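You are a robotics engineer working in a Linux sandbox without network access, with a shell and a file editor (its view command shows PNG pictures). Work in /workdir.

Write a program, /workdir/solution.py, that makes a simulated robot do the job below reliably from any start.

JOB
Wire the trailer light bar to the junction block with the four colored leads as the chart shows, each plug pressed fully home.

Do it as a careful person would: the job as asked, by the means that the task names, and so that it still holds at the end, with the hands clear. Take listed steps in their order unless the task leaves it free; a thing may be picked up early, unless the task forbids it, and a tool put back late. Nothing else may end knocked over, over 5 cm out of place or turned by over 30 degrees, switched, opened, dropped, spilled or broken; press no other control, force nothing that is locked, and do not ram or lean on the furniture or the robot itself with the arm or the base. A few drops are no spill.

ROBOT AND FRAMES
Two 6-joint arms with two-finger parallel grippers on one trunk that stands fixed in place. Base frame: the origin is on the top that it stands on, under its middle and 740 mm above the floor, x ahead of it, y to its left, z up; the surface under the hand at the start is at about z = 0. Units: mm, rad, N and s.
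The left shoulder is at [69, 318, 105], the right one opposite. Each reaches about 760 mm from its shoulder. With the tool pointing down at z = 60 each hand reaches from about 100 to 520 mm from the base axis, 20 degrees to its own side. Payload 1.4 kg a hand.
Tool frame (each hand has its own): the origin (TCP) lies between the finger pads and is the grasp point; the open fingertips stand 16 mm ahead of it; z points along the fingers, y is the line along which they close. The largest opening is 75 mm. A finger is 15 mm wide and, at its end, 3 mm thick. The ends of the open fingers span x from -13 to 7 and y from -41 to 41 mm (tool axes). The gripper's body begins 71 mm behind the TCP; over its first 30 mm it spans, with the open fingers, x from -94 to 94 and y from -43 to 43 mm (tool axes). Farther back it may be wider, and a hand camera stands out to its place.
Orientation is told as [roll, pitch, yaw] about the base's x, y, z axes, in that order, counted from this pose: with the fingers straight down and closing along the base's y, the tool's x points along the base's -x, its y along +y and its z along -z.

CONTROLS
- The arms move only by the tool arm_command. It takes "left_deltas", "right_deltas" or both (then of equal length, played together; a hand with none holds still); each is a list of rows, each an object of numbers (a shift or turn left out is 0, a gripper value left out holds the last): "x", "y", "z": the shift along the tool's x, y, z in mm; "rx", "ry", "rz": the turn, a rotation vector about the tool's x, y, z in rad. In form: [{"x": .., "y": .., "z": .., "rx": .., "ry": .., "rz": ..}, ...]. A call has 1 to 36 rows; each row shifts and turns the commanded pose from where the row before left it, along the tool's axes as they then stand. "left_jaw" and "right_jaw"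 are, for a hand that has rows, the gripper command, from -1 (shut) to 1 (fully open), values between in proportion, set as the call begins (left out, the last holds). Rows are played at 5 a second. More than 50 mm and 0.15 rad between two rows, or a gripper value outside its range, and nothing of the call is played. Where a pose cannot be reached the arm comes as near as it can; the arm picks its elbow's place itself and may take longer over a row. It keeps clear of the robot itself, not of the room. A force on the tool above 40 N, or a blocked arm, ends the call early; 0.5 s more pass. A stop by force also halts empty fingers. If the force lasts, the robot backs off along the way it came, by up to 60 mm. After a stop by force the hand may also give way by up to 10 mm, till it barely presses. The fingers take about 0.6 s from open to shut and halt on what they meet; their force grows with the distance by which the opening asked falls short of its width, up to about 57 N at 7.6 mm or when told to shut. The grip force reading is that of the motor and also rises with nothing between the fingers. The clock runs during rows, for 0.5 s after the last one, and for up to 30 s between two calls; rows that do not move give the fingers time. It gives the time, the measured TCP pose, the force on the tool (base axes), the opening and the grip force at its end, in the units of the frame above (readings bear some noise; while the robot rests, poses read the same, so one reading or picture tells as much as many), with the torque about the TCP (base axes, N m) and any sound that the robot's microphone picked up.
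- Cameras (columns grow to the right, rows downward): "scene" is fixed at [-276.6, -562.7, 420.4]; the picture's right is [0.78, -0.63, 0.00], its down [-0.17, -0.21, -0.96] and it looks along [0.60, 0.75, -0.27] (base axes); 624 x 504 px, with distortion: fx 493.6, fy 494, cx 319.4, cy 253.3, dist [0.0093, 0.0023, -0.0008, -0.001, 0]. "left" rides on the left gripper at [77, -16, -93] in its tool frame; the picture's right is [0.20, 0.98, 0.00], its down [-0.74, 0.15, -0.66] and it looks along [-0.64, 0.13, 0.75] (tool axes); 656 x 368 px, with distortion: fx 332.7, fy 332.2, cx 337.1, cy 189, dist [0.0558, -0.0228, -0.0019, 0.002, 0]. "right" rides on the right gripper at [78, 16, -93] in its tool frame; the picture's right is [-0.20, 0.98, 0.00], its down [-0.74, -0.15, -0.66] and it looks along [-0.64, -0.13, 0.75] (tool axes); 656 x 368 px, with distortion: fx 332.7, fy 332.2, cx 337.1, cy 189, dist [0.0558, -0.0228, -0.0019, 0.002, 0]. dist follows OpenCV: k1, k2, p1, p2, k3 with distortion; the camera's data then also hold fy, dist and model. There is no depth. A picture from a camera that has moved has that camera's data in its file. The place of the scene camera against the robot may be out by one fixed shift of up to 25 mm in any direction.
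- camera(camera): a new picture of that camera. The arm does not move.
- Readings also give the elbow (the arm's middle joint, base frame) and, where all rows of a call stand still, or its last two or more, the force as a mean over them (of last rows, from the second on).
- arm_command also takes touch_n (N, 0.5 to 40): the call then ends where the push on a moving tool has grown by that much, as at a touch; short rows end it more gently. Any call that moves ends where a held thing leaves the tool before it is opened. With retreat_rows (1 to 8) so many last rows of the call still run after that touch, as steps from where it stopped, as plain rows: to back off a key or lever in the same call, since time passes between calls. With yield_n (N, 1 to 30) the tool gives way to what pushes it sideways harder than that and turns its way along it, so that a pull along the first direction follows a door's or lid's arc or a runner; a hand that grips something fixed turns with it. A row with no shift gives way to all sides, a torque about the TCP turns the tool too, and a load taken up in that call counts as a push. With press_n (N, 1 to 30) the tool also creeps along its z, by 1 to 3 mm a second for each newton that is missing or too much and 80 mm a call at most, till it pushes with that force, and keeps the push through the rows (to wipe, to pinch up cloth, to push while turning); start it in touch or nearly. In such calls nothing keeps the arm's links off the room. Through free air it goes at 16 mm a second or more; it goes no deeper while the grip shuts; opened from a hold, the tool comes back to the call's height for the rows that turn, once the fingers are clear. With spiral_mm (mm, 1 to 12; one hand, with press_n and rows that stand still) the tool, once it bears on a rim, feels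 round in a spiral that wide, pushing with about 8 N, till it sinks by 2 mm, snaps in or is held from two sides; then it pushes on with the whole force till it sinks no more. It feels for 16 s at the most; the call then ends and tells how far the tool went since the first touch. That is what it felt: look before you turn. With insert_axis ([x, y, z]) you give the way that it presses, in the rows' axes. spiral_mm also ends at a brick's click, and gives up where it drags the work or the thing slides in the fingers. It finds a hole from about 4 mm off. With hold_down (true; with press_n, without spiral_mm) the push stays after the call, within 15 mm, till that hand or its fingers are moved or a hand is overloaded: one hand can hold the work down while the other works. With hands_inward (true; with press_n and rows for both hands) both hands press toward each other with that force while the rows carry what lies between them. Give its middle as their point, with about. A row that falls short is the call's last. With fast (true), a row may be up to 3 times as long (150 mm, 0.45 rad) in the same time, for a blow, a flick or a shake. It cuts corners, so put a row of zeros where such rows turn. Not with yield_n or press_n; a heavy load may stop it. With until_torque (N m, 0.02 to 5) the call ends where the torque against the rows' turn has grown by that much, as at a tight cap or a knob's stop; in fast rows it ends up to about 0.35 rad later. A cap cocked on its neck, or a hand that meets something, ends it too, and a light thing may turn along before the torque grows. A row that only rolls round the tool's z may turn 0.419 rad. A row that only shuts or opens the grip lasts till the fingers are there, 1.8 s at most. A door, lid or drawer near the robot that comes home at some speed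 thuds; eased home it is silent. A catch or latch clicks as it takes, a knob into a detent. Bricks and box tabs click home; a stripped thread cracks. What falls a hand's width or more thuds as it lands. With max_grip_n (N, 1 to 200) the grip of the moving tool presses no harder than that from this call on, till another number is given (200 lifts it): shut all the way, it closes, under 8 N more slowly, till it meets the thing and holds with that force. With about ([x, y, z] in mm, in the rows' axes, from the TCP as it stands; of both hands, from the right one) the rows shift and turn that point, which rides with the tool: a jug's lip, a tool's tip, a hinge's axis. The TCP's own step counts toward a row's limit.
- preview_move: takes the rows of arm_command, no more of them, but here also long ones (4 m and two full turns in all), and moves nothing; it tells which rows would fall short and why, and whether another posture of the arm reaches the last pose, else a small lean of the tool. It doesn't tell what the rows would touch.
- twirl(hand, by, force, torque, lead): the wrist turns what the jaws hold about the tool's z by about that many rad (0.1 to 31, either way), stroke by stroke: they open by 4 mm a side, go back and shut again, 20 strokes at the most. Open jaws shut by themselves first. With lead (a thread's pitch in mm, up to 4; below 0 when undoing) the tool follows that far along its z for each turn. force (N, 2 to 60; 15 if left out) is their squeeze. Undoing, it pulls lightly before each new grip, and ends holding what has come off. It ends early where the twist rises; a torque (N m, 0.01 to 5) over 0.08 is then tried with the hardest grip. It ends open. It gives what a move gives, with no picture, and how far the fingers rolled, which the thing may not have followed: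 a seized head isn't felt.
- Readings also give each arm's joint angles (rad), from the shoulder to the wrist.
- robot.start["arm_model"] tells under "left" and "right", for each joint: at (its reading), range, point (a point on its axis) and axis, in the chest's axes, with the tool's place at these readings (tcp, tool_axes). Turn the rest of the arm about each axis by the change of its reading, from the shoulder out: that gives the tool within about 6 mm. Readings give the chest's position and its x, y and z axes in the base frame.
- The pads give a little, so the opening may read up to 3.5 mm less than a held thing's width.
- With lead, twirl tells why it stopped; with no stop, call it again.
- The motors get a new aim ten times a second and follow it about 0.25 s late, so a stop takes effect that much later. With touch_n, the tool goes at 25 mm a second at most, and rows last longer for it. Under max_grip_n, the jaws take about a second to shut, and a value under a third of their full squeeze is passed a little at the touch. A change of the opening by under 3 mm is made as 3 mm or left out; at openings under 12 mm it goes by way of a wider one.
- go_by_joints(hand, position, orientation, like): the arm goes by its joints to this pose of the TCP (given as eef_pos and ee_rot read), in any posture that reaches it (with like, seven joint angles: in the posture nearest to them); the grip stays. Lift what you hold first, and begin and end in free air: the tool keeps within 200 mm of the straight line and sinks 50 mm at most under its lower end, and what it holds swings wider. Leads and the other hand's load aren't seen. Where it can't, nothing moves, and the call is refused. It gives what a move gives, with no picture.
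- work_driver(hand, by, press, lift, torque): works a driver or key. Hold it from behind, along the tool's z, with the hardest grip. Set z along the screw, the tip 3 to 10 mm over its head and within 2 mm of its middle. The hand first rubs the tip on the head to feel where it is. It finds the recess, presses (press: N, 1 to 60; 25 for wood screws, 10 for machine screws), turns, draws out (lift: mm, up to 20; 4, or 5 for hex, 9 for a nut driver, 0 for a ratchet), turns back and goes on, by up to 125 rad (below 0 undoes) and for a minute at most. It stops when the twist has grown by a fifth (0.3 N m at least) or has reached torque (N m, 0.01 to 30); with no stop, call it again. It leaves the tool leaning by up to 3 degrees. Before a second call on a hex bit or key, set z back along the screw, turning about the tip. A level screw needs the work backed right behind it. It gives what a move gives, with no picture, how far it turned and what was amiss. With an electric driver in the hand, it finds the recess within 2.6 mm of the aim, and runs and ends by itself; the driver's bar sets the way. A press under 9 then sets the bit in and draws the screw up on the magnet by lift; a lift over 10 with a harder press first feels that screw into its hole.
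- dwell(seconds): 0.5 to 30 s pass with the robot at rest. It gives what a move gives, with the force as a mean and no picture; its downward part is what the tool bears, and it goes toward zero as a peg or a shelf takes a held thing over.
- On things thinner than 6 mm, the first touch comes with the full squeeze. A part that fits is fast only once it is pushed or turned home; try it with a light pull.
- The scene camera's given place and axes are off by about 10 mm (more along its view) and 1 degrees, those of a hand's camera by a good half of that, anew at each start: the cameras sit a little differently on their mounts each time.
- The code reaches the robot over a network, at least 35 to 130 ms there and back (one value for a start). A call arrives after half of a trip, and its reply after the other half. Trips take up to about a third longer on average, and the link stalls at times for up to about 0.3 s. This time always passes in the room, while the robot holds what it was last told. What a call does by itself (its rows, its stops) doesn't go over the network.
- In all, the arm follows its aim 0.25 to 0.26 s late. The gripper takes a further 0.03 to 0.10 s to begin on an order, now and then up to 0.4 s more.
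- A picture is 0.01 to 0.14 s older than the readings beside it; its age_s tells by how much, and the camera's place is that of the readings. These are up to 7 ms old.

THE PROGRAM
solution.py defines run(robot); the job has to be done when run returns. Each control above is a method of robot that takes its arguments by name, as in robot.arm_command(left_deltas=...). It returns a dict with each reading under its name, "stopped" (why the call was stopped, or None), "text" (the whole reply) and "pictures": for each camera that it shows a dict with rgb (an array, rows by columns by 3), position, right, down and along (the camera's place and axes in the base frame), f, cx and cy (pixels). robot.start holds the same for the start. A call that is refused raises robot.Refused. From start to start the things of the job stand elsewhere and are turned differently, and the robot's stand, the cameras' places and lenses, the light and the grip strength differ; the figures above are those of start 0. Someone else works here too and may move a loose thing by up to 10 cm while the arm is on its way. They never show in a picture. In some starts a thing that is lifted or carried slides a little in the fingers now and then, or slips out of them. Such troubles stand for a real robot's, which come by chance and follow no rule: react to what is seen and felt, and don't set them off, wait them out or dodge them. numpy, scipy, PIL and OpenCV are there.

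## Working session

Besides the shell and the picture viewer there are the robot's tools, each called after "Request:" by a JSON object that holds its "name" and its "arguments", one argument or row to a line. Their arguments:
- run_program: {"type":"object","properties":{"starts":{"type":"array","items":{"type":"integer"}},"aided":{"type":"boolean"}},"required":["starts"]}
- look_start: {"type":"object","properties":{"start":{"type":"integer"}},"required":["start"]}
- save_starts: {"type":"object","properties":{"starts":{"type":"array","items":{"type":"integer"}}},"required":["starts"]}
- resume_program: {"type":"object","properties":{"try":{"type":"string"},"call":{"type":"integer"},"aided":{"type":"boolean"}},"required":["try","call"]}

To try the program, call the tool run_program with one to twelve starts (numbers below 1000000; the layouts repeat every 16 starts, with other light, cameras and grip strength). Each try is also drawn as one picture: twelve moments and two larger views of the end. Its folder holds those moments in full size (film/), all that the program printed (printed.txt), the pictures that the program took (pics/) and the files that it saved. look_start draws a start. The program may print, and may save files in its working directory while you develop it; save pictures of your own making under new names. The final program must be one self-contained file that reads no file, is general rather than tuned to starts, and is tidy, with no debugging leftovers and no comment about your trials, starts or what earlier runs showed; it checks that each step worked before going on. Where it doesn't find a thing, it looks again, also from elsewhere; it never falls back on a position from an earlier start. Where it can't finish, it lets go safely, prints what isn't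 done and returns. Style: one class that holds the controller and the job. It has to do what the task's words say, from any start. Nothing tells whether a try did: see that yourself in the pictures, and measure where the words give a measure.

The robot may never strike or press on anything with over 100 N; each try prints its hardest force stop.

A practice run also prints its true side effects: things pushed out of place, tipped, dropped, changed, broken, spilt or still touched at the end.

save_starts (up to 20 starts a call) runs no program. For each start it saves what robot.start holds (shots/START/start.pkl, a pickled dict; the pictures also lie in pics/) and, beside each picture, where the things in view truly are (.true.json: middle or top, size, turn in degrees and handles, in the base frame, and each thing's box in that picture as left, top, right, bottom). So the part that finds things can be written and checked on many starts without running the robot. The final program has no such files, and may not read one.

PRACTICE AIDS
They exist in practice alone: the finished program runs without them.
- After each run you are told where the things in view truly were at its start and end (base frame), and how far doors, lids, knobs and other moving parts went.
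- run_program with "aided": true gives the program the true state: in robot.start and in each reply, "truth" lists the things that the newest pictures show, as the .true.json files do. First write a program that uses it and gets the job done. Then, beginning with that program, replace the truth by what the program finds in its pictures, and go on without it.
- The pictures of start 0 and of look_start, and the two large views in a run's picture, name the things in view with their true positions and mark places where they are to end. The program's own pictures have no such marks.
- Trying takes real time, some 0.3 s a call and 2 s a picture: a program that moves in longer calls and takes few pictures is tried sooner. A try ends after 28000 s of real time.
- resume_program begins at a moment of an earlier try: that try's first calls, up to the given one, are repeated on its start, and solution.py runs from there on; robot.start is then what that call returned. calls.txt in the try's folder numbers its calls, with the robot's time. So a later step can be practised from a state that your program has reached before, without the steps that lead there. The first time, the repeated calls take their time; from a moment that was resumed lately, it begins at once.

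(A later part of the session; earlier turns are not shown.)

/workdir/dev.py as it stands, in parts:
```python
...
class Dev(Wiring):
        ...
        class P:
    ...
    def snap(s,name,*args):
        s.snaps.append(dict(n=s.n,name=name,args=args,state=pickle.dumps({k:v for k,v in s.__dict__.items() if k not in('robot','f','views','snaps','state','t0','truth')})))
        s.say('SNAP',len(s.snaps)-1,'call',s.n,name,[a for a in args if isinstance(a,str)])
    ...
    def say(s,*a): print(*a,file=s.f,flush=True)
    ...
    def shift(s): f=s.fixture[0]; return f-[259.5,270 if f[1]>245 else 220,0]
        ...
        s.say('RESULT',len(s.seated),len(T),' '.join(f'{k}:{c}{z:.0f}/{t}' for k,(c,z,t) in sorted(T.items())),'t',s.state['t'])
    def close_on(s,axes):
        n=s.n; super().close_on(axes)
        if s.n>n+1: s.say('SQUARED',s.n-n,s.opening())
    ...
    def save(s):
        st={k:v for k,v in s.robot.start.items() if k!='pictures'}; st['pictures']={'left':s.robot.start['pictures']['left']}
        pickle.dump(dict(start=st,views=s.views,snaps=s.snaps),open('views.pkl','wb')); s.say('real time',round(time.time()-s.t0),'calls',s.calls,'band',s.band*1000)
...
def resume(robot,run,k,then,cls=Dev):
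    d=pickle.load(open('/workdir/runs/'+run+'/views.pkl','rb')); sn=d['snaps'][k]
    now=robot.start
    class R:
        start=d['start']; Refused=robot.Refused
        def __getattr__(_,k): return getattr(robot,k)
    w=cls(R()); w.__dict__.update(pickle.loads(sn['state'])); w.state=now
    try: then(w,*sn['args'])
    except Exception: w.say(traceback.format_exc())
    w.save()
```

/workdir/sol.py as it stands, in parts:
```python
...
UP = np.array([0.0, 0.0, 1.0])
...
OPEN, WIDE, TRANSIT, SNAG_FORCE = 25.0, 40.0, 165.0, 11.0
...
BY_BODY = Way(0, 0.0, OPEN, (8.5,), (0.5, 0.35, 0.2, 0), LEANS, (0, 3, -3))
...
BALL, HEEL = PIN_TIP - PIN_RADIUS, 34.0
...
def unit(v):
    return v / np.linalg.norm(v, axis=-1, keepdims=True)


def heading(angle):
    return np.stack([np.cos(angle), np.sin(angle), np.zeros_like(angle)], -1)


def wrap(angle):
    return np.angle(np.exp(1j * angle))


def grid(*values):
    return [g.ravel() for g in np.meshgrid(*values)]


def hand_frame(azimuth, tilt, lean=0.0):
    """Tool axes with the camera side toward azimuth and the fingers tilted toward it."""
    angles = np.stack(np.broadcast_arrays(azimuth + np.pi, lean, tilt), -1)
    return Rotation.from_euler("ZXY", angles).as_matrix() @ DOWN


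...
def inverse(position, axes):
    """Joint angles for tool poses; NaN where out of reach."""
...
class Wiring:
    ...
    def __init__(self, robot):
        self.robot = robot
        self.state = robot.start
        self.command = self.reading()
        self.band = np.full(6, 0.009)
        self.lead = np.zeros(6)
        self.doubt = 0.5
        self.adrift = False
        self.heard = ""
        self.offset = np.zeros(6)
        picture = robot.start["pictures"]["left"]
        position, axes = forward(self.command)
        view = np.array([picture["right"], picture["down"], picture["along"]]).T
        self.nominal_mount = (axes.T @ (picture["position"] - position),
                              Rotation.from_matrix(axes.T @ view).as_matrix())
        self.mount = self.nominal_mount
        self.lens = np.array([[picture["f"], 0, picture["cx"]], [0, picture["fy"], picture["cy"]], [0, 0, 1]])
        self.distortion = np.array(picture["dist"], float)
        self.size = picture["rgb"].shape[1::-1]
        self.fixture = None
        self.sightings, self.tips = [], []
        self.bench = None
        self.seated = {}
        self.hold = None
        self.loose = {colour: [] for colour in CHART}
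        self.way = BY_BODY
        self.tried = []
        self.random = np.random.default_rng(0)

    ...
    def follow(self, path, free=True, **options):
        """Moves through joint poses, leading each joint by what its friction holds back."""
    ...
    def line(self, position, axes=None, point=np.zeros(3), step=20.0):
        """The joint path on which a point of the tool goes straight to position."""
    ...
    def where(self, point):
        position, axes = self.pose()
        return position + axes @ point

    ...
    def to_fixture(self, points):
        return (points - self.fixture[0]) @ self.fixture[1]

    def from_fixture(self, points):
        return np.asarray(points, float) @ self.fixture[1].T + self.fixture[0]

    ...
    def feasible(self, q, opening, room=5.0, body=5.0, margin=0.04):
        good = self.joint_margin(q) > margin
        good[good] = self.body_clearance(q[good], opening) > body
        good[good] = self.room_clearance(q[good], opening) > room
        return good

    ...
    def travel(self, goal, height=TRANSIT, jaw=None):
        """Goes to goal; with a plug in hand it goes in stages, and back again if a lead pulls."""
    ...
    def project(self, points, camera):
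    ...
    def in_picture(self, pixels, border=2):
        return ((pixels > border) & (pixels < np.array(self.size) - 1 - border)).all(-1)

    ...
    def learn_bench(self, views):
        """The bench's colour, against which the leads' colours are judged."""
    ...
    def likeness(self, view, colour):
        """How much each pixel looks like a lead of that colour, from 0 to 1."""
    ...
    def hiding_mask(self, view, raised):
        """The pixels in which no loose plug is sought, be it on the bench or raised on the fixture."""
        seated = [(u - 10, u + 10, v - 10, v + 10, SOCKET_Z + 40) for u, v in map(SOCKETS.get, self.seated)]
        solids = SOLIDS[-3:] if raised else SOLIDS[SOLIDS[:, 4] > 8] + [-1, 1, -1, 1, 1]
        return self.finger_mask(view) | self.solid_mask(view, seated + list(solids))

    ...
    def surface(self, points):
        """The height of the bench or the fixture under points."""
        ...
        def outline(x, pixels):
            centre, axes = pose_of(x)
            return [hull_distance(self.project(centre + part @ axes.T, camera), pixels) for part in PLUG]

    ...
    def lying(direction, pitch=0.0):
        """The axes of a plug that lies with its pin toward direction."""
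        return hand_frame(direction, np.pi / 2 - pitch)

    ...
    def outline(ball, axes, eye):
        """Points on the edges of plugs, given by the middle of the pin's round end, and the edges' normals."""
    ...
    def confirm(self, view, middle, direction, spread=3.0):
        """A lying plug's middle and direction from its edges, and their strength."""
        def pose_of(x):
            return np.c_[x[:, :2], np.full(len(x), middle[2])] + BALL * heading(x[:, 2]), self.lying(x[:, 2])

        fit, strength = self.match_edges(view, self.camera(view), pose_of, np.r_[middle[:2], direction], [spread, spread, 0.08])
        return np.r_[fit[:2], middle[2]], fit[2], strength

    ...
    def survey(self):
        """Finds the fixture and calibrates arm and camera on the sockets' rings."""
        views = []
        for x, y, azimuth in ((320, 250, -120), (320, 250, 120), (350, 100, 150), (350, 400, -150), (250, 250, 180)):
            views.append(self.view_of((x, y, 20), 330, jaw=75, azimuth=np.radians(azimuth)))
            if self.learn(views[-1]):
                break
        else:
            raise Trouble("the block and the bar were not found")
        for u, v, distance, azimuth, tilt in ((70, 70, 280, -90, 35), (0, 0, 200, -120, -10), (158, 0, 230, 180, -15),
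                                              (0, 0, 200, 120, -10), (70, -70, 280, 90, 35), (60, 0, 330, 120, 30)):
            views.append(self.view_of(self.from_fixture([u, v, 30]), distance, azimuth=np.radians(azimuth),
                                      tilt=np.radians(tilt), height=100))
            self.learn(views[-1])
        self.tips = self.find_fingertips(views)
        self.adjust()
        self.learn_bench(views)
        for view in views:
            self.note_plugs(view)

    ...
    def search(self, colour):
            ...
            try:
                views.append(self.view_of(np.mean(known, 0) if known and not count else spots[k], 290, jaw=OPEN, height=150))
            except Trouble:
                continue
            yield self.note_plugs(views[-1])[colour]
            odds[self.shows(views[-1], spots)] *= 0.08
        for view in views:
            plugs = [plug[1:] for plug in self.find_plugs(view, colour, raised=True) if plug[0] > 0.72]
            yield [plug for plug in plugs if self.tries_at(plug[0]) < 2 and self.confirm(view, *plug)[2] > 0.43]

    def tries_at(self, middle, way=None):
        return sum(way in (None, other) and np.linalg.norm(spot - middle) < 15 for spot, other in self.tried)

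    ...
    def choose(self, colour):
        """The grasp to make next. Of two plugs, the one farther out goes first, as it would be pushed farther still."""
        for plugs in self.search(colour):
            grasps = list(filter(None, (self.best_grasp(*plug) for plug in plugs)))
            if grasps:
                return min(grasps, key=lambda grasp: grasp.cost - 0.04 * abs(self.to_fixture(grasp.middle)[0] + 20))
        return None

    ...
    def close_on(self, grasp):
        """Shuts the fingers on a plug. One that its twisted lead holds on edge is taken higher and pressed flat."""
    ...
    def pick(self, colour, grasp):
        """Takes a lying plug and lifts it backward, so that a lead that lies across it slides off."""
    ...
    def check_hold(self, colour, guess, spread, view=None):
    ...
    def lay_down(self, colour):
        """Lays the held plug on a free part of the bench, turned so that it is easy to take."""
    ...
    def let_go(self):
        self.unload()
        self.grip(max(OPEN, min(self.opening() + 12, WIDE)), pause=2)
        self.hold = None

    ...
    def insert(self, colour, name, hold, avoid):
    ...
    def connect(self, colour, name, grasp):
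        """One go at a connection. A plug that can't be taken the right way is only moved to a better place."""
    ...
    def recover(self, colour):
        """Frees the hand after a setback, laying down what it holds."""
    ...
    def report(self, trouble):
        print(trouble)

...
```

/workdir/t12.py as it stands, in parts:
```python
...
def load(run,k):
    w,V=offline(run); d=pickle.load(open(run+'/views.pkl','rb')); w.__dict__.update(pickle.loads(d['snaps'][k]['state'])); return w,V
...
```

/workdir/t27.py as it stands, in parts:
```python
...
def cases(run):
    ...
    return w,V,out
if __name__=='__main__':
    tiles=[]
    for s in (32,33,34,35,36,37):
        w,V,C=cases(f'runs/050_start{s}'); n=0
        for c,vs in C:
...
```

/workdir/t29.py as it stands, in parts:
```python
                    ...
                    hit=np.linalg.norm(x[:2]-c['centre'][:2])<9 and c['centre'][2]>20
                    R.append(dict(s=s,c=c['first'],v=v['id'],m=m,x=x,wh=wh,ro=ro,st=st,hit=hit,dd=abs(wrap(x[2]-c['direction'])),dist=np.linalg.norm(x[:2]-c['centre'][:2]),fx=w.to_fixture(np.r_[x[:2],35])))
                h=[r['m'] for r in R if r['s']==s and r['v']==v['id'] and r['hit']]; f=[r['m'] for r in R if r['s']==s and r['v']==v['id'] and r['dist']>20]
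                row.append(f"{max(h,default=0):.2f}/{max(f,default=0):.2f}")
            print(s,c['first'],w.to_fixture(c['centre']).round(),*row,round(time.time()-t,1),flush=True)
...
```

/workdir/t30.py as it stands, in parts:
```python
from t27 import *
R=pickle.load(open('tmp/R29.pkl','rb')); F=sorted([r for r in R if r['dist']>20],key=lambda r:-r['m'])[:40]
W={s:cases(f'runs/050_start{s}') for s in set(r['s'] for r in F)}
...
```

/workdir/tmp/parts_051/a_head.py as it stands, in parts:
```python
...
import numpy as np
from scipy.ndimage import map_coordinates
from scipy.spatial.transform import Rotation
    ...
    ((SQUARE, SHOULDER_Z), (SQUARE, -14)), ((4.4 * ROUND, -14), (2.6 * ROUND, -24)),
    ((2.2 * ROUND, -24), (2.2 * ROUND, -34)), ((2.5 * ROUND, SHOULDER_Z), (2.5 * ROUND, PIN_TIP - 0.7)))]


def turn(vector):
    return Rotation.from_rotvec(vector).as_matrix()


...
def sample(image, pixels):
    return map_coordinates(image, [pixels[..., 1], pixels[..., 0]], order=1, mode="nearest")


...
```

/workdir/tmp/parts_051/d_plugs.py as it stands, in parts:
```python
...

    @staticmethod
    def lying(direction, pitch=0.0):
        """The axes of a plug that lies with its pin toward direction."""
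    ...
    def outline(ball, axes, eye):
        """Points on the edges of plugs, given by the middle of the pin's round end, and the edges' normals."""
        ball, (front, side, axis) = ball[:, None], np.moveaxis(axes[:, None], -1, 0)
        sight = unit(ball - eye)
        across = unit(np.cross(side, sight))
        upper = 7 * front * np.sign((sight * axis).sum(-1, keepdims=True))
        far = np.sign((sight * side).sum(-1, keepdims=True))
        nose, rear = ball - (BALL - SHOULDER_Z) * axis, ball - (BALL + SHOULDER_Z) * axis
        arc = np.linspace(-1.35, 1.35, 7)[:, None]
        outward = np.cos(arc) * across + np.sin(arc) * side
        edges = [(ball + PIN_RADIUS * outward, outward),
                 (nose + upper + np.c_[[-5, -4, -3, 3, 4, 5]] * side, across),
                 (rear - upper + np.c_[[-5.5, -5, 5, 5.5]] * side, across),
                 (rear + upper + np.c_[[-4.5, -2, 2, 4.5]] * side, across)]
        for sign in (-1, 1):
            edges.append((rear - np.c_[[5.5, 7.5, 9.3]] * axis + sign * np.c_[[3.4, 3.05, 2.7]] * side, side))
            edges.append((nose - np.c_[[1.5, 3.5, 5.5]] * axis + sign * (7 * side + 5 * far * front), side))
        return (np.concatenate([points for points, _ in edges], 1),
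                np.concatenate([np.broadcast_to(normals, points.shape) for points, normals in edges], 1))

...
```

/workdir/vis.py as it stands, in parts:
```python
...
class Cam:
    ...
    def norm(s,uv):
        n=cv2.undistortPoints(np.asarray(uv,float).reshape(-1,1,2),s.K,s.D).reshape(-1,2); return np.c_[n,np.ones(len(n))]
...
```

View /workdir/tmp/m.png

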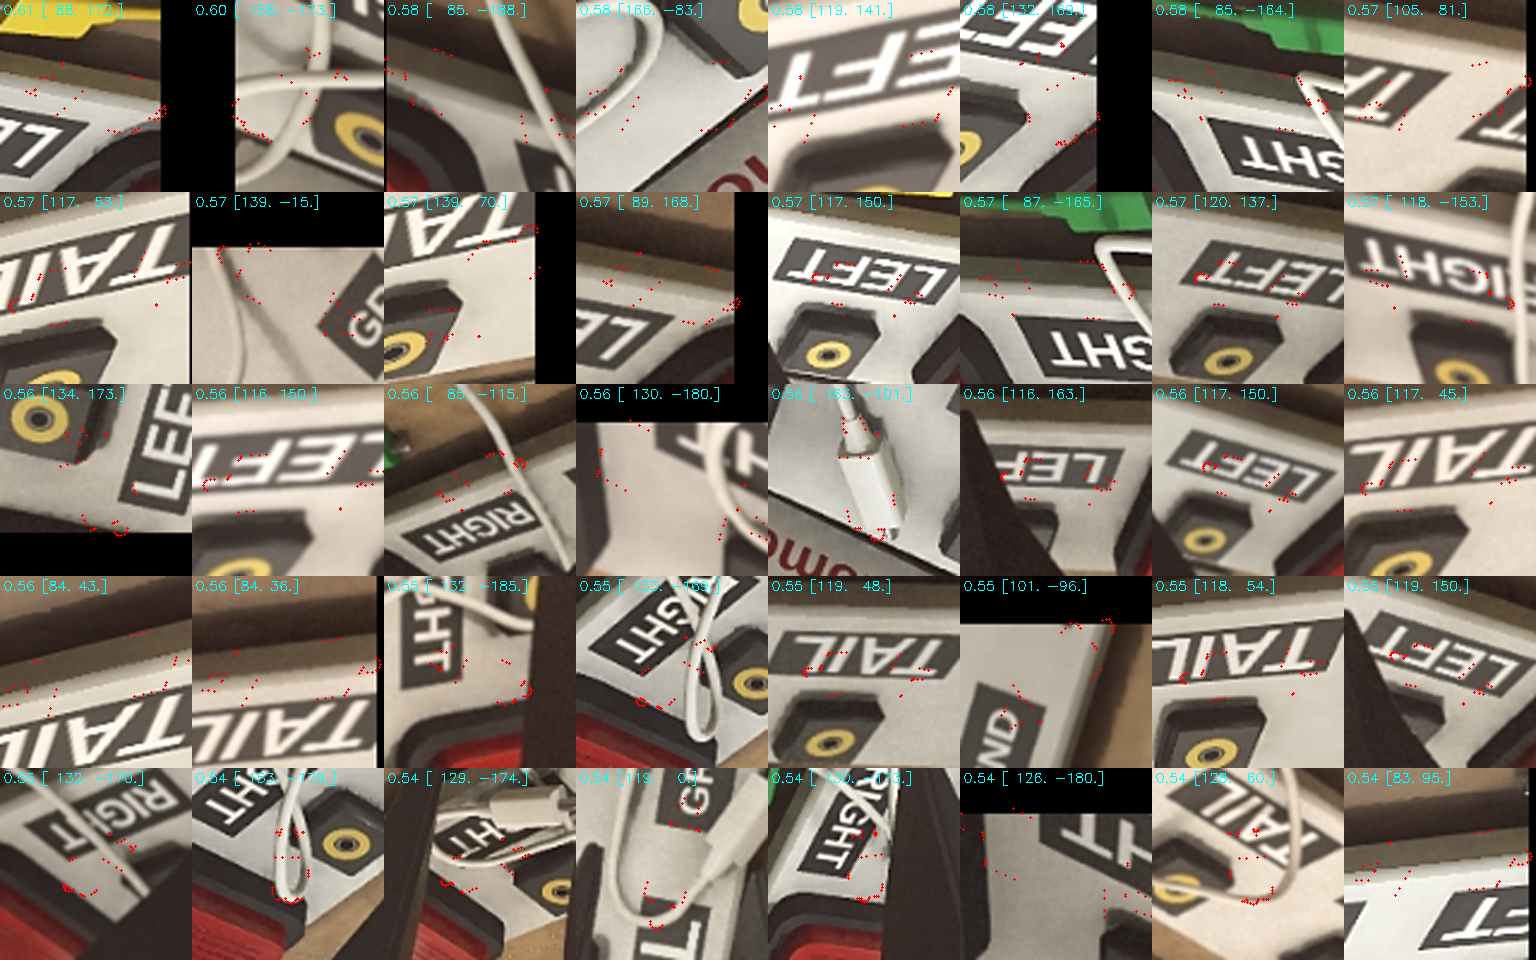

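```bash
cd /workdir && cat > t31.py <<'EOF'
from t27 import *
import time
FACE=np.array([(f,s,z) for f,s,z in [(5,s,z) for s in (-3.5,0,3.5) for z in (-11,-5.5,0,5.5,11)]+[(2,0,-17),(2,0,-21)]],float)
def scorer(self, view):
    camera, hidden = self.camera(view), self.hiding_mask(view, True)
    light = np.log(cv2.GaussianBlur(view["rgb"][...,1], (0, 0), 0.7) + 12)
    like = self.likeness(view, "white")
    def at(img, points):
        px=self.project(points, camera).astype(np.float32)
        return np.concatenate([cv2.remap(img, p, None, cv2.INTER_LINEAR,borderMode=cv2.BORDER_REPLICATE) for p in np.array_split(px, len(px)//30000+1)])
    def feats(x):
        middle = np.c_[x[:, :2], np.full(len(x), self.fixture[0][2]+35)]
        pts = middle[:,None] + FACE[:,2:]*heading(x[:,2])[:,None] + FACE[:,1:2]*heading(x[:,2]+np.pi/2)[:,None] + FACE[:,:1]*UP
        wh=at(like,pts).mean(1); g=at(light,pts)[:,:15].reshape(-1,3,5); ro=abs(np.diff(g,axis=2)).mean((1,2))
        points, normals = self.outline(middle+BALL*heading(x[:,2]), self.lying(x[:, 2]), camera[0])
        sight=points-camera[0]; reach = np.linalg.norm(sight, axis=-1, keepdims=True) / 300 * normals; along=np.cross(unit(sight),reach)
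        n=at(light,points-reach)-at(light,points+reach); t=at(light,points-along)-at(light,points+along)
        return wh,ro,n,t
    def seen(x):
        middle = np.c_[x[:, :2], np.full(len(x), self.fixture[0][2]+35)]
        pts=middle[:,None]+np.array([-22,0,22])[:,None]*heading(x[:,2])[:,None]
        return self.in_picture(self.project(pts,camera),10).all(1)&(at(hidden,pts).max(1)==0)&(unit(middle-camera[0])[:,2]<-0.6)
    return feats,seen,lambda P: at(like,P[:,None])[:,0]
def merit(f):
    wh,ro,n,t=f
    n=n.copy(); n[:,:7]=abs(n[:,:7]); n[:,17:21]=abs(n[:,17:21]); n[:,7:13]=abs(n[:,7:13])
    c=np.maximum(np.maximum(n,-0.3*n)-abs(t),0); c=c/(c+0.08)
    return c.mean(1)-0.8*(1-wh)-1.5*ro
def refine(self,feats,y,sps=(1.0,0.4)):
    for sp in sps:
        y=np.repeat(y,600//len(y),0); y=y+sp*np.array([1,1,0.08])*self.random.normal(size=y.shape); m=merit(feats(y)); o=np.argsort(-m)[:10]; y=y[o]
    return y[0],m[o[0]]
def detect(self, view, K=4):
    feats,seen,white=scorer(self,view)
    u,v=grid(np.arange(80,186,2),np.arange(-190,191,2)); P=self.from_fixture(np.c_[u,v,np.full(len(u),40)])
    ok=white(P)>0.6
    if not ok.any(): return []
    k,d=grid(np.flatnonzero(ok),np.radians(np.arange(0,360,12))); x=np.c_[P[k,:2],d]; x=x[seen(x)]
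    if len(x)<10: return []
    m=merit(feats(x)); out=[]
    for _ in range(K):
        if not len(x): break
        b=x[m.argmax()]; keep=np.linalg.norm(x[:,:2]-b[:2],axis=1)>12; near=x[~keep][np.argsort(-m[~keep])[:10]]; x,m=x[keep],m[keep]
        b,mm=refine(self,feats,near); out.append((mm,b,feats(b[None])))
    return sorted(out,key=lambda t:-t[0])
def one(s):
    R=[]; L=[]
    w,V,C=cases(f'runs/050_start{s}')
    for c,vs in C:
        row=[]
        for v in vs:
            t=time.time(); D=detect(w,v)
            for m,x,f in D:
                hit=np.linalg.norm(x[:2]-c['centre'][:2])<9 and c['centre'][2]>20
                R.append(dict(s=s,c=c['first'],v=v['id'],m=m,x=x,f=f,hit=hit,dd=abs(wrap(x[2]-c['direction'])),dist=np.linalg.norm(x[:2]-c['centre'][:2]),fx=w.to_fixture(np.r_[x[:2],35])))
            h=[r['m'] for r in R if r['v']==v['id'] and r['hit']]; f=[r['m'] for r in R if r['v']==v['id'] and r['dist']>20]
            row.append(f"{max(h,default=0):.2f}/{max(f,default=0):.2f}")
        L.append(' '.join(map(str,(s,c['first'],w.to_fixture(c['centre']).round(),*row,round(time.time()-t,1)))))
    return R,L
if __name__=='__main__':
    from multiprocessing import Pool
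    O=Pool(2).map(one,(32,33,34,35,36,37))
    for R,L in O: print('\n'.join(L))
    pickle.dump(sum((R for R,L in O),[]),open('tmp/R29.pkl','wb'))
EOF
OMP_NUM_THREADS=1 timeout 570 python t31.py 2>&1 | cut -c1-200
```

```text
32 10 [124.  -1.  36.] 0.42/0.47 0.49/0.45 0.43/0.41 0.36/0.30 0.00/0.35 1.0
32 17 [  59. -176.    9.] 0.00/0.35 0.00/0.35 0.00/0.43 0.00/0.38 0.00/0.38 0.5
32 34 [  49. -154.   11.] 0.00/0.35 0.00/0.39 0.00/0.39 0.00/0.37 0.00/0.43 1.8
32 42 [ 103. -125.   40.] 0.00/0.41 0.46/0.37 0.44/0.41 0.45/0.37 0.51/0.43 1.9
32 49 [109. -81.  40.] 0.00/0.39 0.43/0.34 0.45/0.36 0.00/0.39 0.00/0.40 1.7
33 10 [112. -34.  38.] 0.45/0.44 0.00/0.46 0.47/0.45 0.00/0.35 0.37/0.39 1.7
33 17 [107.   9.  42.] 0.00/0.37 0.00/0.45 0.38/0.34 0.34/0.40 0.00/0.40 1.1
33 24 [ 100. -101.   38.] 0.00/0.31 0.38/0.37 0.55/0.41 0.44/0.41 0.00/0.33 0.9
33 31 [123. -35.  36.] 0.48/0.36 0.48/0.43 0.00/0.36 0.44/0.37 0.41/0.38 2.4
33 38 [ 128. -126.   35.] 0.38/0.45 0.42/0.39 0.47/0.34 0.36/0.39 0.00/0.39 0.9
33 45 [114. -58.  36.] 0.44/0.39 0.47/0.47 0.54/0.36 0.38/0.36 0.00/0.29 0.5
33 52 [ 131. -110.   41.] 0.41/0.33 0.40/0.31 0.45/0.34 0.47/0.33 0.00/0.40 1.3
33 62 [88. -7. 36.] 0.44/0.39 0.00/0.45 0.40/0.50 0.00/0.22 0.00/0.37 1.2
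34 10 [94. 24. 36.] 0.34/0.37 0.44/0.38 0.00/0.44 0.00/0.47 0.36/0.39 1.9
34 17 [63. -7. 14.] 0.00/0.42 0.00/0.33 0.00/0.41 0.00/0.46 0.00/0.39 1.1
34 25 [ 77. -14.  14.] 0.00/0.45 0.00/0.42 0.00/0.31 0.00/0.42 0.00/0.41 1.5
34 47 [113. -79.  36.] 0.00/0.36 0.46/0.31 0.41/0.35 0.00/0.38 0.51/0.36 1.3
35 10 [ 48. -50.   8.] 0.00/0.42 0.00/0.38 0.00/0.40 0.00/0.40 0.00/0.40 2.2
35 28 [  36. -155.   10.] 0.00/0.40 0.00/0.40 0.00/0.42 0.00/0.37 0.00/0.35 0.8
35 36 [ 97. -52.  38.] 0.00/0.45 0.55/0.35 0.00/0.47 0.00/0.38 0.39/0.51 1.2
35 43 [69.  2. 13.] 0.00/0.46 0.00/0.44 0.00/0.42 0.00/0.43 0.00/0.39 1.8
35 51 [ 110. -101.   36.] 0.47/0.36 0.42/0.40 0.50/0.35 0.38/0.35 0.44/0.46 2.2
35 58 [ 124. -123.   36.] 0.56/0.38 0.52/0.36 0.55/0.32 0.00/0.38 0.00/0.36 0.8
35 65 [ 124. -143.   36.] 0.50/0.38 0.50/0.39 0.48/0.42 0.40/0.41 0.51/0.39 1.8
36 10 [  99. -105.   37.] 0.58/0.34 0.45/0.37 0.36/0.38 0.53/0.33 0.00/0.41 0.9
36 17 [ 33. -56.   7.] 0.00/0.38 0.00/0.40 0.00/0.40 0.00/0.40 0.00/0.48 1.9
36 34 [139. -83.  35.] 0.00/0.35 0.51/0.36 0.00/0.40 0.00/0.39 0.45/0.43 2.2
36 44 [130.   7.  35.] 0.00/0.41 0.56/0.43 0.45/0.45 0.00/0.38 0.41/0.49 2.3
36 51 [ 138. -110.   36.] 0.41/0.34 0.47/0.37 0.00/0.37 0.00/0.31 0.00/0.39 1.2
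36 58 [ 121. -138.   36.] 0.00/0.40 0.00/0.39 0.00/0.38 0.00/0.37 0.36/0.39 1.5
37 10 [ 92. -32.  35.] 0.00/0.47 0.40/0.43 0.48/0.41 0.64/0.44 0.49/0.39 0.9
37 17 [102. -35.  35.] 0.49/0.44 0.48/0.37 0.51/0.40 0.46/0.39 0.44/0.41 1.7
37 24 [ 122. -105.   35.] 0.45/0.39 0.51/0.35 0.00/0.34 0.00/0.39 0.46/0.43 1.3
37 31 [ 109. -108.   38.] 0.46/0.37 0.00/0.40 0.44/0.41 0.50/0.39 0.00/0.40 0.9
37 38 [ 94. -19.  37.] 0.45/0.41 0.53/0.37 0.46/0.41 0.43/0.42 0.55/0.44 1.1
37 45 [90. 19. 37.] 0.50/0.38 0.00/0.46 0.00/0.39 0.00/0.40 0.00/0.44 1.2
```

```bash
cd /workdir && cat > t32.py <<'EOF'
from t31 import *
R=pickle.load(open('tmp/R29.pkl','rb'))
def one(s):
    w,V,C=cases(f'runs/050_start{s}'); L=[]
    for c,vs in C:
        S=[scorer(w,v) for v in vs]; out=[]
        for r in [r for r in R if r['s']==s and r['c']==c['first']]:
            ms=[]
            for feats,seen,_ in S:
                if seen(r['x'][None])[0]: ms.append(refine(w,feats,r['x'][None],(1.0,0.4))[1])
            out.append(((sum(ms)+0.25)/(len(ms)+1),r['hit'],len(ms),r['dist'],r['dd']))
        out.sort(reverse=True)
        h=[o for o in out if o[1]]; f=[o for o in out if o[3]>20]
        L.append(f"{s} {c['first']} {w.to_fixture(c['centre']).round()} hit {h[0][0] if h else 0:.2f} n{h[0][2] if h else 0} dd {h[0][4] if h else 0:.2f} false {f[0][0]:.2f} n{f[0][2]}")
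    return L
if __name__=='__main__':
    from multiprocessing import Pool
    for L in Pool(2).map(one,(32,33,34,35,36,37)): print('\n'.join(L))
EOF
OMP_NUM_THREADS=1 timeout 570 python t32.py 2>&1 | cut -c1-200
```

```text
32 10 [124.  -1.  36.] hit 0.39 n4 dd 0.18 false 0.35 n1
32 17 [  59. -176.    9.] hit 0.00 n0 dd 0.00 false 0.34 n1
32 34 [  49. -154.   11.] hit 0.00 n0 dd 0.00 false 0.33 n3
32 42 [ 103. -125.   40.] hit 0.41 n4 dd 0.46 false 0.35 n4
32 49 [109. -81.  40.] hit 0.30 n5 dd 3.03 false 0.34 n2
33 10 [112. -34.  38.] hit 0.37 n4 dd 0.24 false 0.35 n2
33 17 [107.   9.  42.] hit 0.21 n5 dd 0.26 false 0.32 n2
33 24 [ 100. -101.   38.] hit 0.34 n4 dd 2.77 false 0.33 n1
33 31 [123. -35.  36.] hit 0.41 n4 dd 0.02 false 0.35 n3
33 38 [ 128. -126.   35.] hit 0.38 n4 dd 0.61 false 0.35 n1
33 45 [114. -58.  36.] hit 0.41 n4 dd 0.09 false 0.30 n1
33 52 [ 131. -110.   41.] hit 0.35 n5 dd 2.17 false 0.29 n1
33 62 [88. -7. 36.] hit 0.34 n3 dd 0.88 false 0.38 n2
34 10 [94. 24. 36.] hit 0.34 n4 dd 0.03 false 0.32 n2
34 17 [63. -7. 14.] hit 0.00 n0 dd 0.00 false 0.33 n2
34 25 [ 77. -14.  14.] hit 0.00 n0 dd 0.00 false 0.35 n1
34 47 [113. -79.  36.] hit 0.38 n5 dd 0.77 false 0.32 n3
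35 10 [ 48. -50.   8.] hit 0.00 n0 dd 0.00 false 0.34 n5
35 28 [  36. -155.   10.] hit 0.00 n0 dd 0.00 false 0.32 n1
35 36 [ 97. -52.  38.] hit 0.41 n2 dd 0.09 false 0.33 n3
35 43 [69.  2. 13.] hit 0.00 n0 dd 0.00 false 0.36 n2
35 51 [ 110. -101.   36.] hit 0.41 n5 dd 0.39 false 0.36 n1
35 58 [ 124. -123.   36.] hit 0.47 n3 dd 0.41 false 0.33 n2
35 65 [ 124. -143.   36.] hit 0.44 n5 dd 0.39 false 0.35 n4
36 10 [  99. -105.   37.] hit 0.43 n3 dd 0.28 false 0.33 n3
36 17 [ 33. -56.   7.] hit 0.00 n0 dd 0.00 false 0.33 n1
36 34 [139. -83.  35.] hit 0.35 n2 dd 0.85 false 0.33 n4
36 44 [130.   7.  35.] hit 0.42 n4 dd 0.69 false 0.40 n2
36 51 [ 138. -110.   36.] hit 0.36 n1 dd 3.13 false 0.32 n2
36 58 [ 121. -138.   36.] hit 0.07 n4 dd 0.91 false 0.33 n3
37 10 [ 92. -32.  35.] hit 0.44 n4 dd 0.31 false 0.35 n2
37 17 [102. -35.  35.] hit 0.42 n5 dd 0.13 false 0.38 n5
37 24 [ 122. -105.   35.] hit 0.42 n3 dd 0.08 false 0.33 n2
37 31 [ 109. -108.   38.] hit 0.41 n3 dd 0.00 false 0.34 n2
37 38 [ 94. -19.  37.] hit 0.44 n5 dd 0.05 false 0.36 n2
37 45 [90. 19. 37.] hit 0.37 n2 dd 0.11 false 0.36 n1
```

```bash
cd /workdir && python - <<'EOF'
import re
p='parts/d_plugs.py'; s=open(p).read()
new='''    def pale_merit(self, view, middles, directions):
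        """How much each place looks like a white plug, by its plain face and its edges; NaN where it is hidden."""
        camera, axes = self.camera(view), self.lying(directions)
        light = np.log(cv2.GaussianBlur(view["rgb"][..., 1], (0, 0), 0.7) + 12)
        face = self.project(middles[:, None] + FACE @ np.swapaxes(axes, 1, 2), camera)
        shown = (self.in_picture(face, 25) & (sample(self.hiding_mask(view, True), face) == 0)).all(1)
        shown &= unit(middles - camera[0])[:, 2] < -0.6
        merit = np.full(len(middles), np.nan)
        merit[shown] = (0.8 * (sample(self.likeness(view, "white"), face[shown]).mean(1) - 1)
                        - 1.5 * abs(np.diff(sample(light, face[shown, :15]).reshape(-1, 3, 5))).mean((1, 2)))
        plain = merit > -0.3
        points, normals = self.outline(middles[plain] + BALL * axes[plain, :, 2], axes[plain], camera[0])
        reach = np.linalg.norm(points - camera[0], axis=-1, keepdims=True) / 300 * normals
        across, along = (sample(light, self.project(points - step, camera)) - sample(light, self.project(points + step, camera))
                         for step in (reach, np.cross(unit(points - camera[0]), reach)))
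        contrast = np.maximum(np.where(np.arange(points.shape[1]) < 21, abs(across), np.maximum(across, -0.3 * across)) - abs(along), 0)
        merit[plain] += (contrast / (contrast + 0.08)).mean(1)
        return np.maximum(merit, 0)

    def find_pale_plugs(self, views):
        """The likeliest places of a white plug on the white bar, judged from all views together."""
        u, v, angles = np.mgrid[80:186:2, -190:191:2, 0:360:12]
        middles = self.from_fixture(np.c_[u.ravel(), v.ravel(), np.full(u.size, 35)])
        directions = np.radians(angles.ravel())
        total, count = np.full(u.size, 0.4), np.full(u.size, 2)
        for view in views:
            merit = self.pale_merit(view, middles, directions)
            near = maximum_filter(np.nan_to_num(merit).reshape(u.shape), 3, mode=("nearest", "nearest", "wrap")).ravel()
            total += np.nan_to_num(0.8 * near + 0.2 * merit)
            count += ~np.isnan(merit)
        return total / count, middles, directions

    @staticmethod
    def held(hold):'''
s=s.replace('''    @staticmethod
    def held(hold):''',new); open(p,'w').write(s)
p='parts/a_head.py'; s=open(p).read()
s=s.replace('import map_coordinates','import map_coordinates, maximum_filter')
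s=s.replace('''

def turn(vector):''','''
FACE = np.array([[5, y, z] for y in (-3.5, 0, 3.5) for z in (-11, -5.5, 0, 5.5, 11)] + [[2, 0, -17], [2, 0, -21]])


def turn(vector):''',1).replace('PIN_TIP - 0.7)))]\n\nFACE','PIN_TIP - 0.7)))]\nFACE'); open(p,'w').write(s)
EOF
sh build.sh
cat > t33.py <<'EOF'
from t27 import *
import time
def one(s):
    w,V,C=cases(f'runs/050_start{s}'); L=[]
    for c,vs in C:
        if c['centre'][2]<20: continue
        t=time.time(); m,P,D=w.find_pale_plugs(vs); d=np.linalg.norm(P[:,:2]-c['centre'][:2],axis=1)
        k=np.where(d<12,m,0).argmax(); f=np.where(d>20,m,0).argmax()
        L.append(f"{s} {c['first']} {w.to_fixture(c['centre']).round()} hit {m[k]:.2f} d {d[k]:.0f} dd {wrap(D[k]-c['direction']):.2f} false {m[f]:.2f} {w.to_fixture(P[f])[:2].round()} {time.time()-t:.0f}s {'' if m[k]>m[f] else 'XX'}")
    return L
if __name__=='__main__':
    from multiprocessing import Pool
    for L in Pool(2).map(one,(32,33,34,35,36,37),1): print('\n'.join(L))
EOF
OMP_NUM_THREADS=1 timeout 570 python t33.py 2>&1 | cut -c1-200
```

```text
32 10 [124.  -1.  36.] hit 0.29 d 3 dd -0.30 false 0.27 [166. 180.] 8s 
32 42 [ 103. -125.   40.] hit 0.32 d 5 dd 0.48 false 0.28 [ 152. -182.] 7s 
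32 49 [109. -81.  40.] hit 0.24 d 6 dd 3.04 false 0.28 [114. 180.] 9s XX
33 10 [112. -34.  38.] hit 0.31 d 4 dd -0.21 false 0.28 [ 120. -102.] 8s 
33 17 [107.   9.  42.] hit 0.22 d 5 dd 0.54 false 0.26 [118. 100.] 8s XX
33 24 [ 100. -101.   38.] hit 0.27 d 2 dd 0.52 false 0.26 [120.  94.] 7s 
33 31 [123. -35.  36.] hit 0.31 d 2 dd -0.15 false 0.26 [108. -96.] 8s 
33 38 [ 128. -126.   35.] hit 0.30 d 5 dd -0.58 false 0.24 [122.  -2.] 8s 
33 45 [114. -58.  36.] hit 0.30 d 2 dd 0.01 false 0.26 [ 150. -184.] 7s 
33 52 [ 131. -110.   41.] hit 0.27 d 3 dd -2.04 false 0.25 [114.  24.] 8s 
33 62 [88. -7. 36.] hit 0.27 d 3 dd -0.95 false 0.28 [ 164. -182.] 7s XX
34 10 [94. 24. 36.] hit 0.28 d 2 dd -0.04 false 0.27 [ 124. -170.] 9s 
34 47 [113. -79.  36.] hit 0.33 d 3 dd 0.81 false 0.30 [162.  74.] 8s 
35 36 [ 97. -52.  38.] hit 0.28 d 3 dd 0.03 false 0.27 [ 152. -184.] 7s 
35 51 [ 110. -101.   36.] hit 0.33 d 2 dd 0.36 false 0.26 [122.  98.] 8s 
35 58 [ 124. -123.   36.] hit 0.34 d 2 dd 0.33 false 0.27 [158.  68.] 7s 
35 65 [ 124. -143.   36.] hit 0.35 d 5 dd 0.47 false 0.29 [ 142. -174.] 8s 
36 10 [  99. -105.   37.] hit 0.33 d 2 dd -0.41 false 0.26 [118.  -2.] 8s 
36 34 [139. -83.  35.] hit 0.31 d 4 dd -0.78 false 0.28 [ 142. -174.] 8s 
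36 44 [130.   7.  35.] hit 0.30 d 2 dd 0.71 false 0.30 [160. -98.] 9s XX
36 51 [ 138. -110.   36.] hit 0.26 d 9 dd -2.98 false 0.28 [ 146. -184.] 7s XX
36 58 [ 121. -138.   36.] hit 0.23 d 10 dd -2.99 false 0.27 [160. -26.] 9s XX
37 10 [ 92. -32.  35.] hit 0.32 d 0 dd -0.35 false 0.28 [ 112. -100.] 8s 
37 17 [102. -35.  35.] hit 0.33 d 3 dd -0.16 false 0.29 [120.  -0.] 9s 
37 24 [ 122. -105.   35.] hit 0.30 d 3 dd -0.17 false 0.28 [140.  70.] 8s 
37 31 [ 109. -108.   38.] hit 0.34 d 3 dd -0.16 false 0.26 [120.  -2.] 7s 
37 38 [ 94. -19.  37.] hit 0.36 d 3 dd -0.05 false 0.27 [118.  -2.] 7s 
37 45 [90. 19. 37.] hit 0.29 d 2 dd -0.03 false 0.28 [128. 180.] 7s 
```

```bash
cd /workdir && sed -i 's/\[\[3.4, 3.05, 2.7\]\] \* side, side))/[[3.4, 3.05, 2.7]] * side, sign * side))/; s/5 \* far \* front), side))/5 * far * front), sign * side))/' parts/d_plugs.py && grep -n "sign \* side" parts/d_plugs.py | cut -c1-150 && sh build.sh
cat > t33.py <<'EOF'
from t27 import *
import time
def one(s):
    w,V,C=cases(f'runs/050_start{s}'); L=[]
    n0=C[0][0]['first']; B=[v for v in V[:7]]
    b=w.find_pale_plugs(B)[0]
    for c,vs in C:
        if c['centre'][2]<20: continue
        t=time.time(); m0,P,D=w.find_pale_plugs(vs); d=np.linalg.norm(P[:,:2]-c['centre'][:2],axis=1); o=''
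        for g in (0,0.4,0.7):
            m=m0-g*np.maximum(b-0.1,0)
            k=np.where(d<12,m,0).argmax(); f=np.where(d>20,m,0).argmax(); o+=f" | {m[k]:.2f} d{d[k]:2.0f} {m[f]:.2f} {'  ' if m[k]>m[f] else 'XX'}"
        L.append(f"{s} {c['first']} {o} {w.to_fixture(P[f])[:2].round()}")
    return L
if __name__=='__main__':
    from multiprocessing import Pool
    for L in Pool(2).map(one,(32,33,34,35,36,37),1): print('\n'.join(L))
EOF
OMP_NUM_THREADS=1 timeout 570 python t33.py 2>&1 | cut -c1-200
```

```text
183:            edges.append((rear - np.c_[[5.5, 7.5, 9.3]] * axis + sign * np.c_[[3.4, 3.05, 2.7]] * side, sign * side))
184:            edges.append((nose - np.c_[[1.5, 3.5, 5.5]] * axis + sign * (7 * side + 5 * far * front), sign * side))
32 10  | 0.32 d 3 0.26    | 0.30 d 3 0.23    | 0.29 d 3 0.23    [140.  70.]
32 42  | 0.34 d 6 0.28    | 0.33 d 6 0.26    | 0.32 d 6 0.25    [ 152. -124.]
32 49  | 0.27 d 6 0.28 XX | 0.26 d 6 0.25    | 0.25 d 5 0.25 XX [130.   4.]
33 10  | 0.33 d 4 0.28    | 0.33 d 4 0.25    | 0.33 d 4 0.24    [ 122. -104.]
33 17  | 0.23 d 7 0.26 XX | 0.23 d 7 0.23 XX | 0.23 d 7 0.23 XX [90. 96.]
33 24  | 0.31 d 2 0.26    | 0.28 d 2 0.22    | 0.26 d 4 0.22    [140.  68.]
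33 31  | 0.33 d 2 0.27    | 0.33 d 2 0.23    | 0.33 d 2 0.22    [122.  70.]
33 38  | 0.33 d 5 0.25    | 0.29 d 3 0.23    | 0.27 d 3 0.23    [118.  54.]
33 45  | 0.32 d 2 0.26    | 0.32 d 2 0.22    | 0.32 d 2 0.22    [146.  30.]
33 52  | 0.29 d 3 0.25    | 0.28 d 4 0.25    | 0.27 d 4 0.24    [114.  24.]
33 62  | 0.30 d 5 0.29    | 0.30 d 5 0.25    | 0.30 d 5 0.24    [138. -76.]
34 10  | 0.33 d 2 0.28    | 0.32 d 4 0.24    | 0.32 d 4 0.23    [90. 64.]
34 47  | 0.35 d 2 0.29    | 0.34 d 2 0.25    | 0.33 d 2 0.25    [106.  84.]
35 36  | 0.29 d 3 0.26    | 0.29 d 3 0.26    | 0.29 d 3 0.26    [104.  84.]
35 51  | 0.37 d 2 0.28    | 0.36 d 2 0.26    | 0.35 d 2 0.25    [ 128. -184.]
35 58  | 0.37 d 2 0.27    | 0.36 d 2 0.27    | 0.35 d 2 0.27    [130.  60.]
35 65  | 0.41 d 5 0.29    | 0.39 d 5 0.25    | 0.38 d 5 0.24    [106.  -6.]
36 10  | 0.35 d 2 0.27    | 0.33 d 2 0.24    | 0.32 d 2 0.22    [ 156. -124.]
36 34  | 0.34 d 4 0.28    | 0.31 d 4 0.26    | 0.28 d 4 0.26    [ 88. -72.]
36 44  | 0.35 d 2 0.33    | 0.32 d 2 0.31    | 0.31 d 2 0.29    [160. -98.]
36 51  | 0.27 d 9 0.28 XX | 0.27 d 9 0.27    | 0.27 d 9 0.26    [ 146. -184.]
36 58  | 0.24 d10 0.27 XX | 0.22 d10 0.25 XX | 0.21 d10 0.25 XX [140.  68.]
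37 10  | 0.38 d 0 0.28    | 0.38 d 0 0.28    | 0.37 d 0 0.28    [ 112. -100.]
37 17  | 0.36 d 3 0.28    | 0.36 d 3 0.25    | 0.36 d 3 0.23    [136.  72.]
37 24  | 0.35 d 3 0.27    | 0.34 d 3 0.26    | 0.34 d 3 0.25    [104.  88.]
37 31  | 0.36 d 3 0.25    | 0.36 d 3 0.25    | 0.36 d 3 0.25    [102.  90.]
37 38  | 0.39 d 3 0.29    | 0.39 d 3 0.28    | 0.39 d 3 0.27    [118.  -2.]
37 45  | 0.31 d 4 0.28    | 0.30 d 4 0.24    | 0.30 d 4 0.23    [154. -26.]
```

```bash
cd /workdir && cat x10.py && cat sm.py | head -50
```

```text
import sol
from dev import *
class Z(Dev):
    def snap(s,*a): pass
def bench(robot):
    w=Z(robot); rng=np.random.default_rng(int(abs(robot.start['left_ft_force'][0]*1000+robot.start['right_ft_force'][1]*77777+robot.start['left_eef_pos'][0]*100)))
    try:
        w.survey(); w.snaps.append(dict(state=pickle.dumps({'bench':w.bench}))); g=None
        for i in range(10):
            try:
                w.tried=[] if g is None else [(g.middle,None)]
                g=g or w.choose('white')
                if g is None: break
                g0,g=g,None; w.pick('white',g0)
                if w.way!=BY_BODY: w.lay_down('white'); continue
                ball,pa=w.held(w.hold); pinch=ball-BALL*pa[:,2]
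                for _ in range(500):
                    u,v,d=rng.uniform(86,150),rng.uniform(-170,30),rng.uniform(0,2*np.pi)
                    place=w.from_fixture([u,v,35]); axes=hand_frame(d,0.5)
                    ends=place+np.outer([-30,-15,0,12,24],heading(d))
                    ok=all(w.surface(ends+o).max()<w.fixture[0][2]+30 for o in 9*heading(np.arange(4)*np.pi/2)) and (w.surface(ends[:2])>20).all()
                    if ok and w.feasible(inverse(place+np.outer([0,40],UP)-axes@pinch,np.array([axes]*2)),OPEN,room=-1.5,margin=0.08).all(): break
                w.travel(inverse(place+40*UP-axes@pinch,axes)); w.follow(w.line(place,axes,pinch,step=8),free=False); w.let_go(); n=len(w.views)
                for k in range(5):
                    try: w.view_of(place+np.r_[rng.normal(size=2)*45,0],290,jaw=OPEN,height=150,azimuth=rng.uniform(1.5,4.7))
                    except Trouble: pass
                T=[np.array(t['centre'])+w.shift() for v in w.views[n:] for t in v['truth'] if 'white bullet' in t['name']]
                c=min(T,key=lambda c:np.linalg.norm(c-place)); w.say('CASE',n,w.to_fixture(c).round(),round(np.degrees(d)))
                w.snaps.append(dict(first=n,centre=c,direction=d))
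                if c[2]>20: g=w.best_grasp(c,d)
            except Trouble as t:
                w.report(t); w.recover('white')
    except Exception: w.say(traceback.format_exc())
    w.save()
import sys,glob,re
for s in sys.argv[1:]:
    run=sorted(glob.glob('/workdir/runs/*_start'+s))[-1] if s.isdigit() else s; print('==',run[-11:]); line=''; prev=None; cnt=0
    def flush():
        global line,prev,cnt
        if line: 
            key=re.sub(r'#\d+|v\d+','',line)
            if key==prev: cnt+=1
            else:
                if cnt: print('   x',cnt)
                print(line[:230]); cnt=0
            prev=key
        line=''
    look=0
    for l in open(run+'/log.txt'):
        l=l.rstrip()
        if l.startswith('  LOOK'): look=l.split()[1]
        if l.startswith('SNAP') and ('connect' in l or 'inspect' in l):
            flush(); line='#'+l.split()[1]+' '+re.sub(r"[\[\]',]",'',l.split(' ',5)[5])+':'
        elif l.startswith('PICK'):
            m=re.match(r'PICK \w+ \[\s*(\S+?)\.\s+(\S+?)\.\s+(\S+?)\.\] (\d+) cost (\S+) angle (\S+)',l); line+=f' v{look} pick({m[1]},{m[2]}{","+m[3] if int(m[3])>20 else ""} {m[4]}d a{m[6]})'
        elif l.startswith('GRASP') and l.split()[2]!='0': line+=' q'+l.split()[2]
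        elif l.startswith('SQUARED'): line+=' sq'+l.split()[1]+'>'+l.split()[2]
        elif l.startswith('  GAP'): line+=' piv'+('' if 'True' in l else '!'+l.split()[1])
        elif l.startswith('TROUBLE'): line+=' !'+re.sub(r'the (\w+ )?plug ','',l[8:])
        elif l.startswith('DONE'): line+=' OK'
        elif l.startswith('FAILED'): line+=' fail'
        elif l.startswith('LAID'): line+=' laid'+re.sub(r'\s+',' ',l.split(' ',2)[2]).replace('.','')
        elif l.startswith(('RESULT','Trace','real')) or re.match(r'\w*Error',l): flush(); line=l
        elif l.startswith(('DRAG','FREE','PULL')): line+=' '+l
        elif 'out of reach' in l: line+=' [reach]'
        elif 'stopped' in l: line+=' [stop:'+('left' if 'left the tool' in l else 'force' if 'force on' in l else 'blocked')+']'
    flush()
```

```bash
cd /workdir && python - <<'EOF'
p='parts/d_plugs.py'; s=open(p).read()
a=s.index('    def pale_merit'); b=s.index('    @staticmethod\n    def held(hold):')
new='''    def pale_merit(self, view, middles, axes):
        """How much lying plugs look like a white one, by their plain face and their edges; NaN where hidden."""
        camera, light = self.camera(view), np.log(cv2.GaussianBlur(view["rgb"][..., 1], (0, 0), 0.7) + 12)
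        face = self.project(middles[:, None] + FACE @ np.swapaxes(axes, 1, 2), camera)
        shown = (self.in_picture(face, 25) & (sample(self.hiding_mask(view, True), face) == 0)).all(1)
        shown &= unit(middles - camera[0])[:, 2] < -0.6
        merit = np.full(len(middles), np.nan)
        merit[shown] = (0.8 * (sample(self.likeness(view, "white"), face[shown]).mean(1) - 1)
                        - 1.5 * abs(np.diff(sample(light, face[shown, :15]).reshape(-1, 3, 5))).mean((1, 2)))
        plain = merit > -0.3
        points, normals = self.outline(middles[plain] + BALL * axes[plain, :, 2], axes[plain], camera[0])
        reach = np.linalg.norm(points - camera[0], axis=-1, keepdims=True) / 300 * normals
        across, along = (np.subtract(*sample(light, self.project(np.stack([points - step, points + step]), camera)))
                         for step in (reach, np.cross(unit(points - camera[0]), reach)))
        flank = np.arange(points.shape[1]) > 20
        contrast = np.maximum(abs(across) * np.where(flank & (across < 0), 0.3, 1) - abs(along), 0)
        merit[plain] += (contrast / (contrast + 0.08)).mean(1)
        return np.maximum(merit, 0)

    def find_pale_plugs(self, views):
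        """Yields the likeliest places of a white plug on the white bar, against how the bar looked at first."""
        u, v, angles = np.mgrid[80:186:2, -190:191:2, 0:360:12]
        middles = self.from_fixture(np.c_[u.ravel(), v.ravel(), np.full(u.size, 35)])
        directions = np.radians(angles.ravel())
        axes = self.lying(directions)

        def pooled(views):
            total, count = np.full(u.size, 0.4), np.full(u.size, 2)
            for view in views:
                merit = self.pale_merit(view, middles, axes)
                total += np.nan_to_num(0.2 * merit + 0.8 * maximum_filter(np.nan_to_num(merit).reshape(u.shape), 3).ravel())
                count += ~np.isnan(merit)
            return total / count

        score = pooled(views) - 0.5 * np.maximum(pooled(self.first_views) - 0.1, 0)
        while score.max() > 0.22:
            k = score.argmax()
            yield middles[k], directions[k]
            score[np.linalg.norm(middles - middles[k], axis=1) < 15] = 0

'''
s=s[:a]+new+s[b:]; open(p,'w').write(s)
p='parts/e_job.py'; s=open(p).read()
s=s.replace('''self.confirm(view, *plug)[2] > 0.43]
''','''self.confirm(view, *plug)[2] > 0.43]
        if colour == "white":
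            yield from ([plug] for plug in self.find_pale_plugs(views) if self.tries_at(plug[0]) < 2)
''')
s=s.replace('''        self.learn_bench(views)
''','''        self.learn_bench(views)
        self.first_views = views
''')
open(p,'w').write(s)
p='parts/b_motion.py'; s=open(p).read()
s=s.replace("self.sightings, self.tips = [], []","self.sightings, self.tips, self.first_views = [], [], []"); open(p,'w').write(s)
p='dev.py'; s=open(p).read()
s=s.replace("if k not in('robot','f','views','snaps','state','t0','truth')","if k not in('robot','f','views','snaps','state','t0','truth','first_views')")
s=s.replace("w.state=now\n","w.state=now\n    w.first_views=[dict(v,rgb=cv2.imdecode(v['rgb'],1)[...,::-1].astype(np.float32)) for v in d['views'][:7]]\n")
s=s.replace("    def close_on(s,axes):","    def find_pale_plugs(s,views):\n        for m,d in super().find_pale_plugs(views):\n            s.say('  PALE',s.to_fixture(m).round(),round(np.degrees(d))); yield m,d\n    def close_on(s,axes):")
open(p,'w').write(s)
EOF
sh build.sh
cat > x11.py <<'EOF'
import sol
from dev import *
def bench(robot):
    w=Dev(robot); rng=np.random.default_rng(int(abs(robot.start['left_ft_force'][0]*1000+robot.start['right_ft_force'][1]*77777+robot.start['left_eef_pos'][0]*100)))
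    try:
        w.survey()
        for _ in range(4):
            if 'GROUND' in w.seated: break
            try: w.connect('white','GROUND',w.choose('white'))
            except Trouble as t: w.report(t); w.recover('white')
        n=0
        for i in range(9):
            try:
                g=w.choose('white')
                if g is None: break
                w.say('TRUTH',[w.to_fixture(np.array(t['centre'])+w.shift()).round().tolist() for v in w.views[-16:] for t in v['truth'] if 'white bullet' in t['name'] and t['centre'][2]!=54][-1:])
                w.pick('white',g)
                if w.way!=BY_BODY: w.lay_down('white'); continue
                w.check_hold('white', w.hold + [0, 0, 1, 0], [3.5, 0.5, 1.5, 0.07]); w.say('DONE'); n+=1
                if n>4: w.lay_down('white'); break
                ball,pa=w.held(w.hold); pinch=ball-BALL*pa[:,2]
                for _ in range(500):
                    u,v,d=rng.uniform(92,140),rng.uniform(-170,30),rng.uniform(0,2*np.pi)
                    place=w.from_fixture([u,v,35]); axes=hand_frame(d,0.5)
                    ends=place+np.outer([-30,-15,0,12,24],heading(d))
                    ok=all(w.surface(ends+o).max()<w.fixture[0][2]+30 for o in 9*heading(np.arange(4)*np.pi/2)) and (w.surface(ends[:2])>20).all()
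                    if ok and w.feasible(inverse(place+np.outer([0,40],UP)-axes@pinch,np.array([axes]*2)),OPEN,room=-1.5,margin=0.08).all(): break
                w.travel(inverse(place+40*UP-axes@pinch,axes)); w.follow(w.line(place,axes,pinch,step=8),free=False); w.let_go(); w.tried=[]; w.loose['white']=[]
            except Trouble as t:
                w.report(t); w.recover('white')
    except Exception: w.say(traceback.format_exc())
    w.save()
EOF
cat > solution.py <<'EOF'
import sys; sys.path.insert(0,'/workdir')
from x11 import *
def run(robot): bench(robot)
EOF
python -c "import solution"
```

```text
(no output)
```

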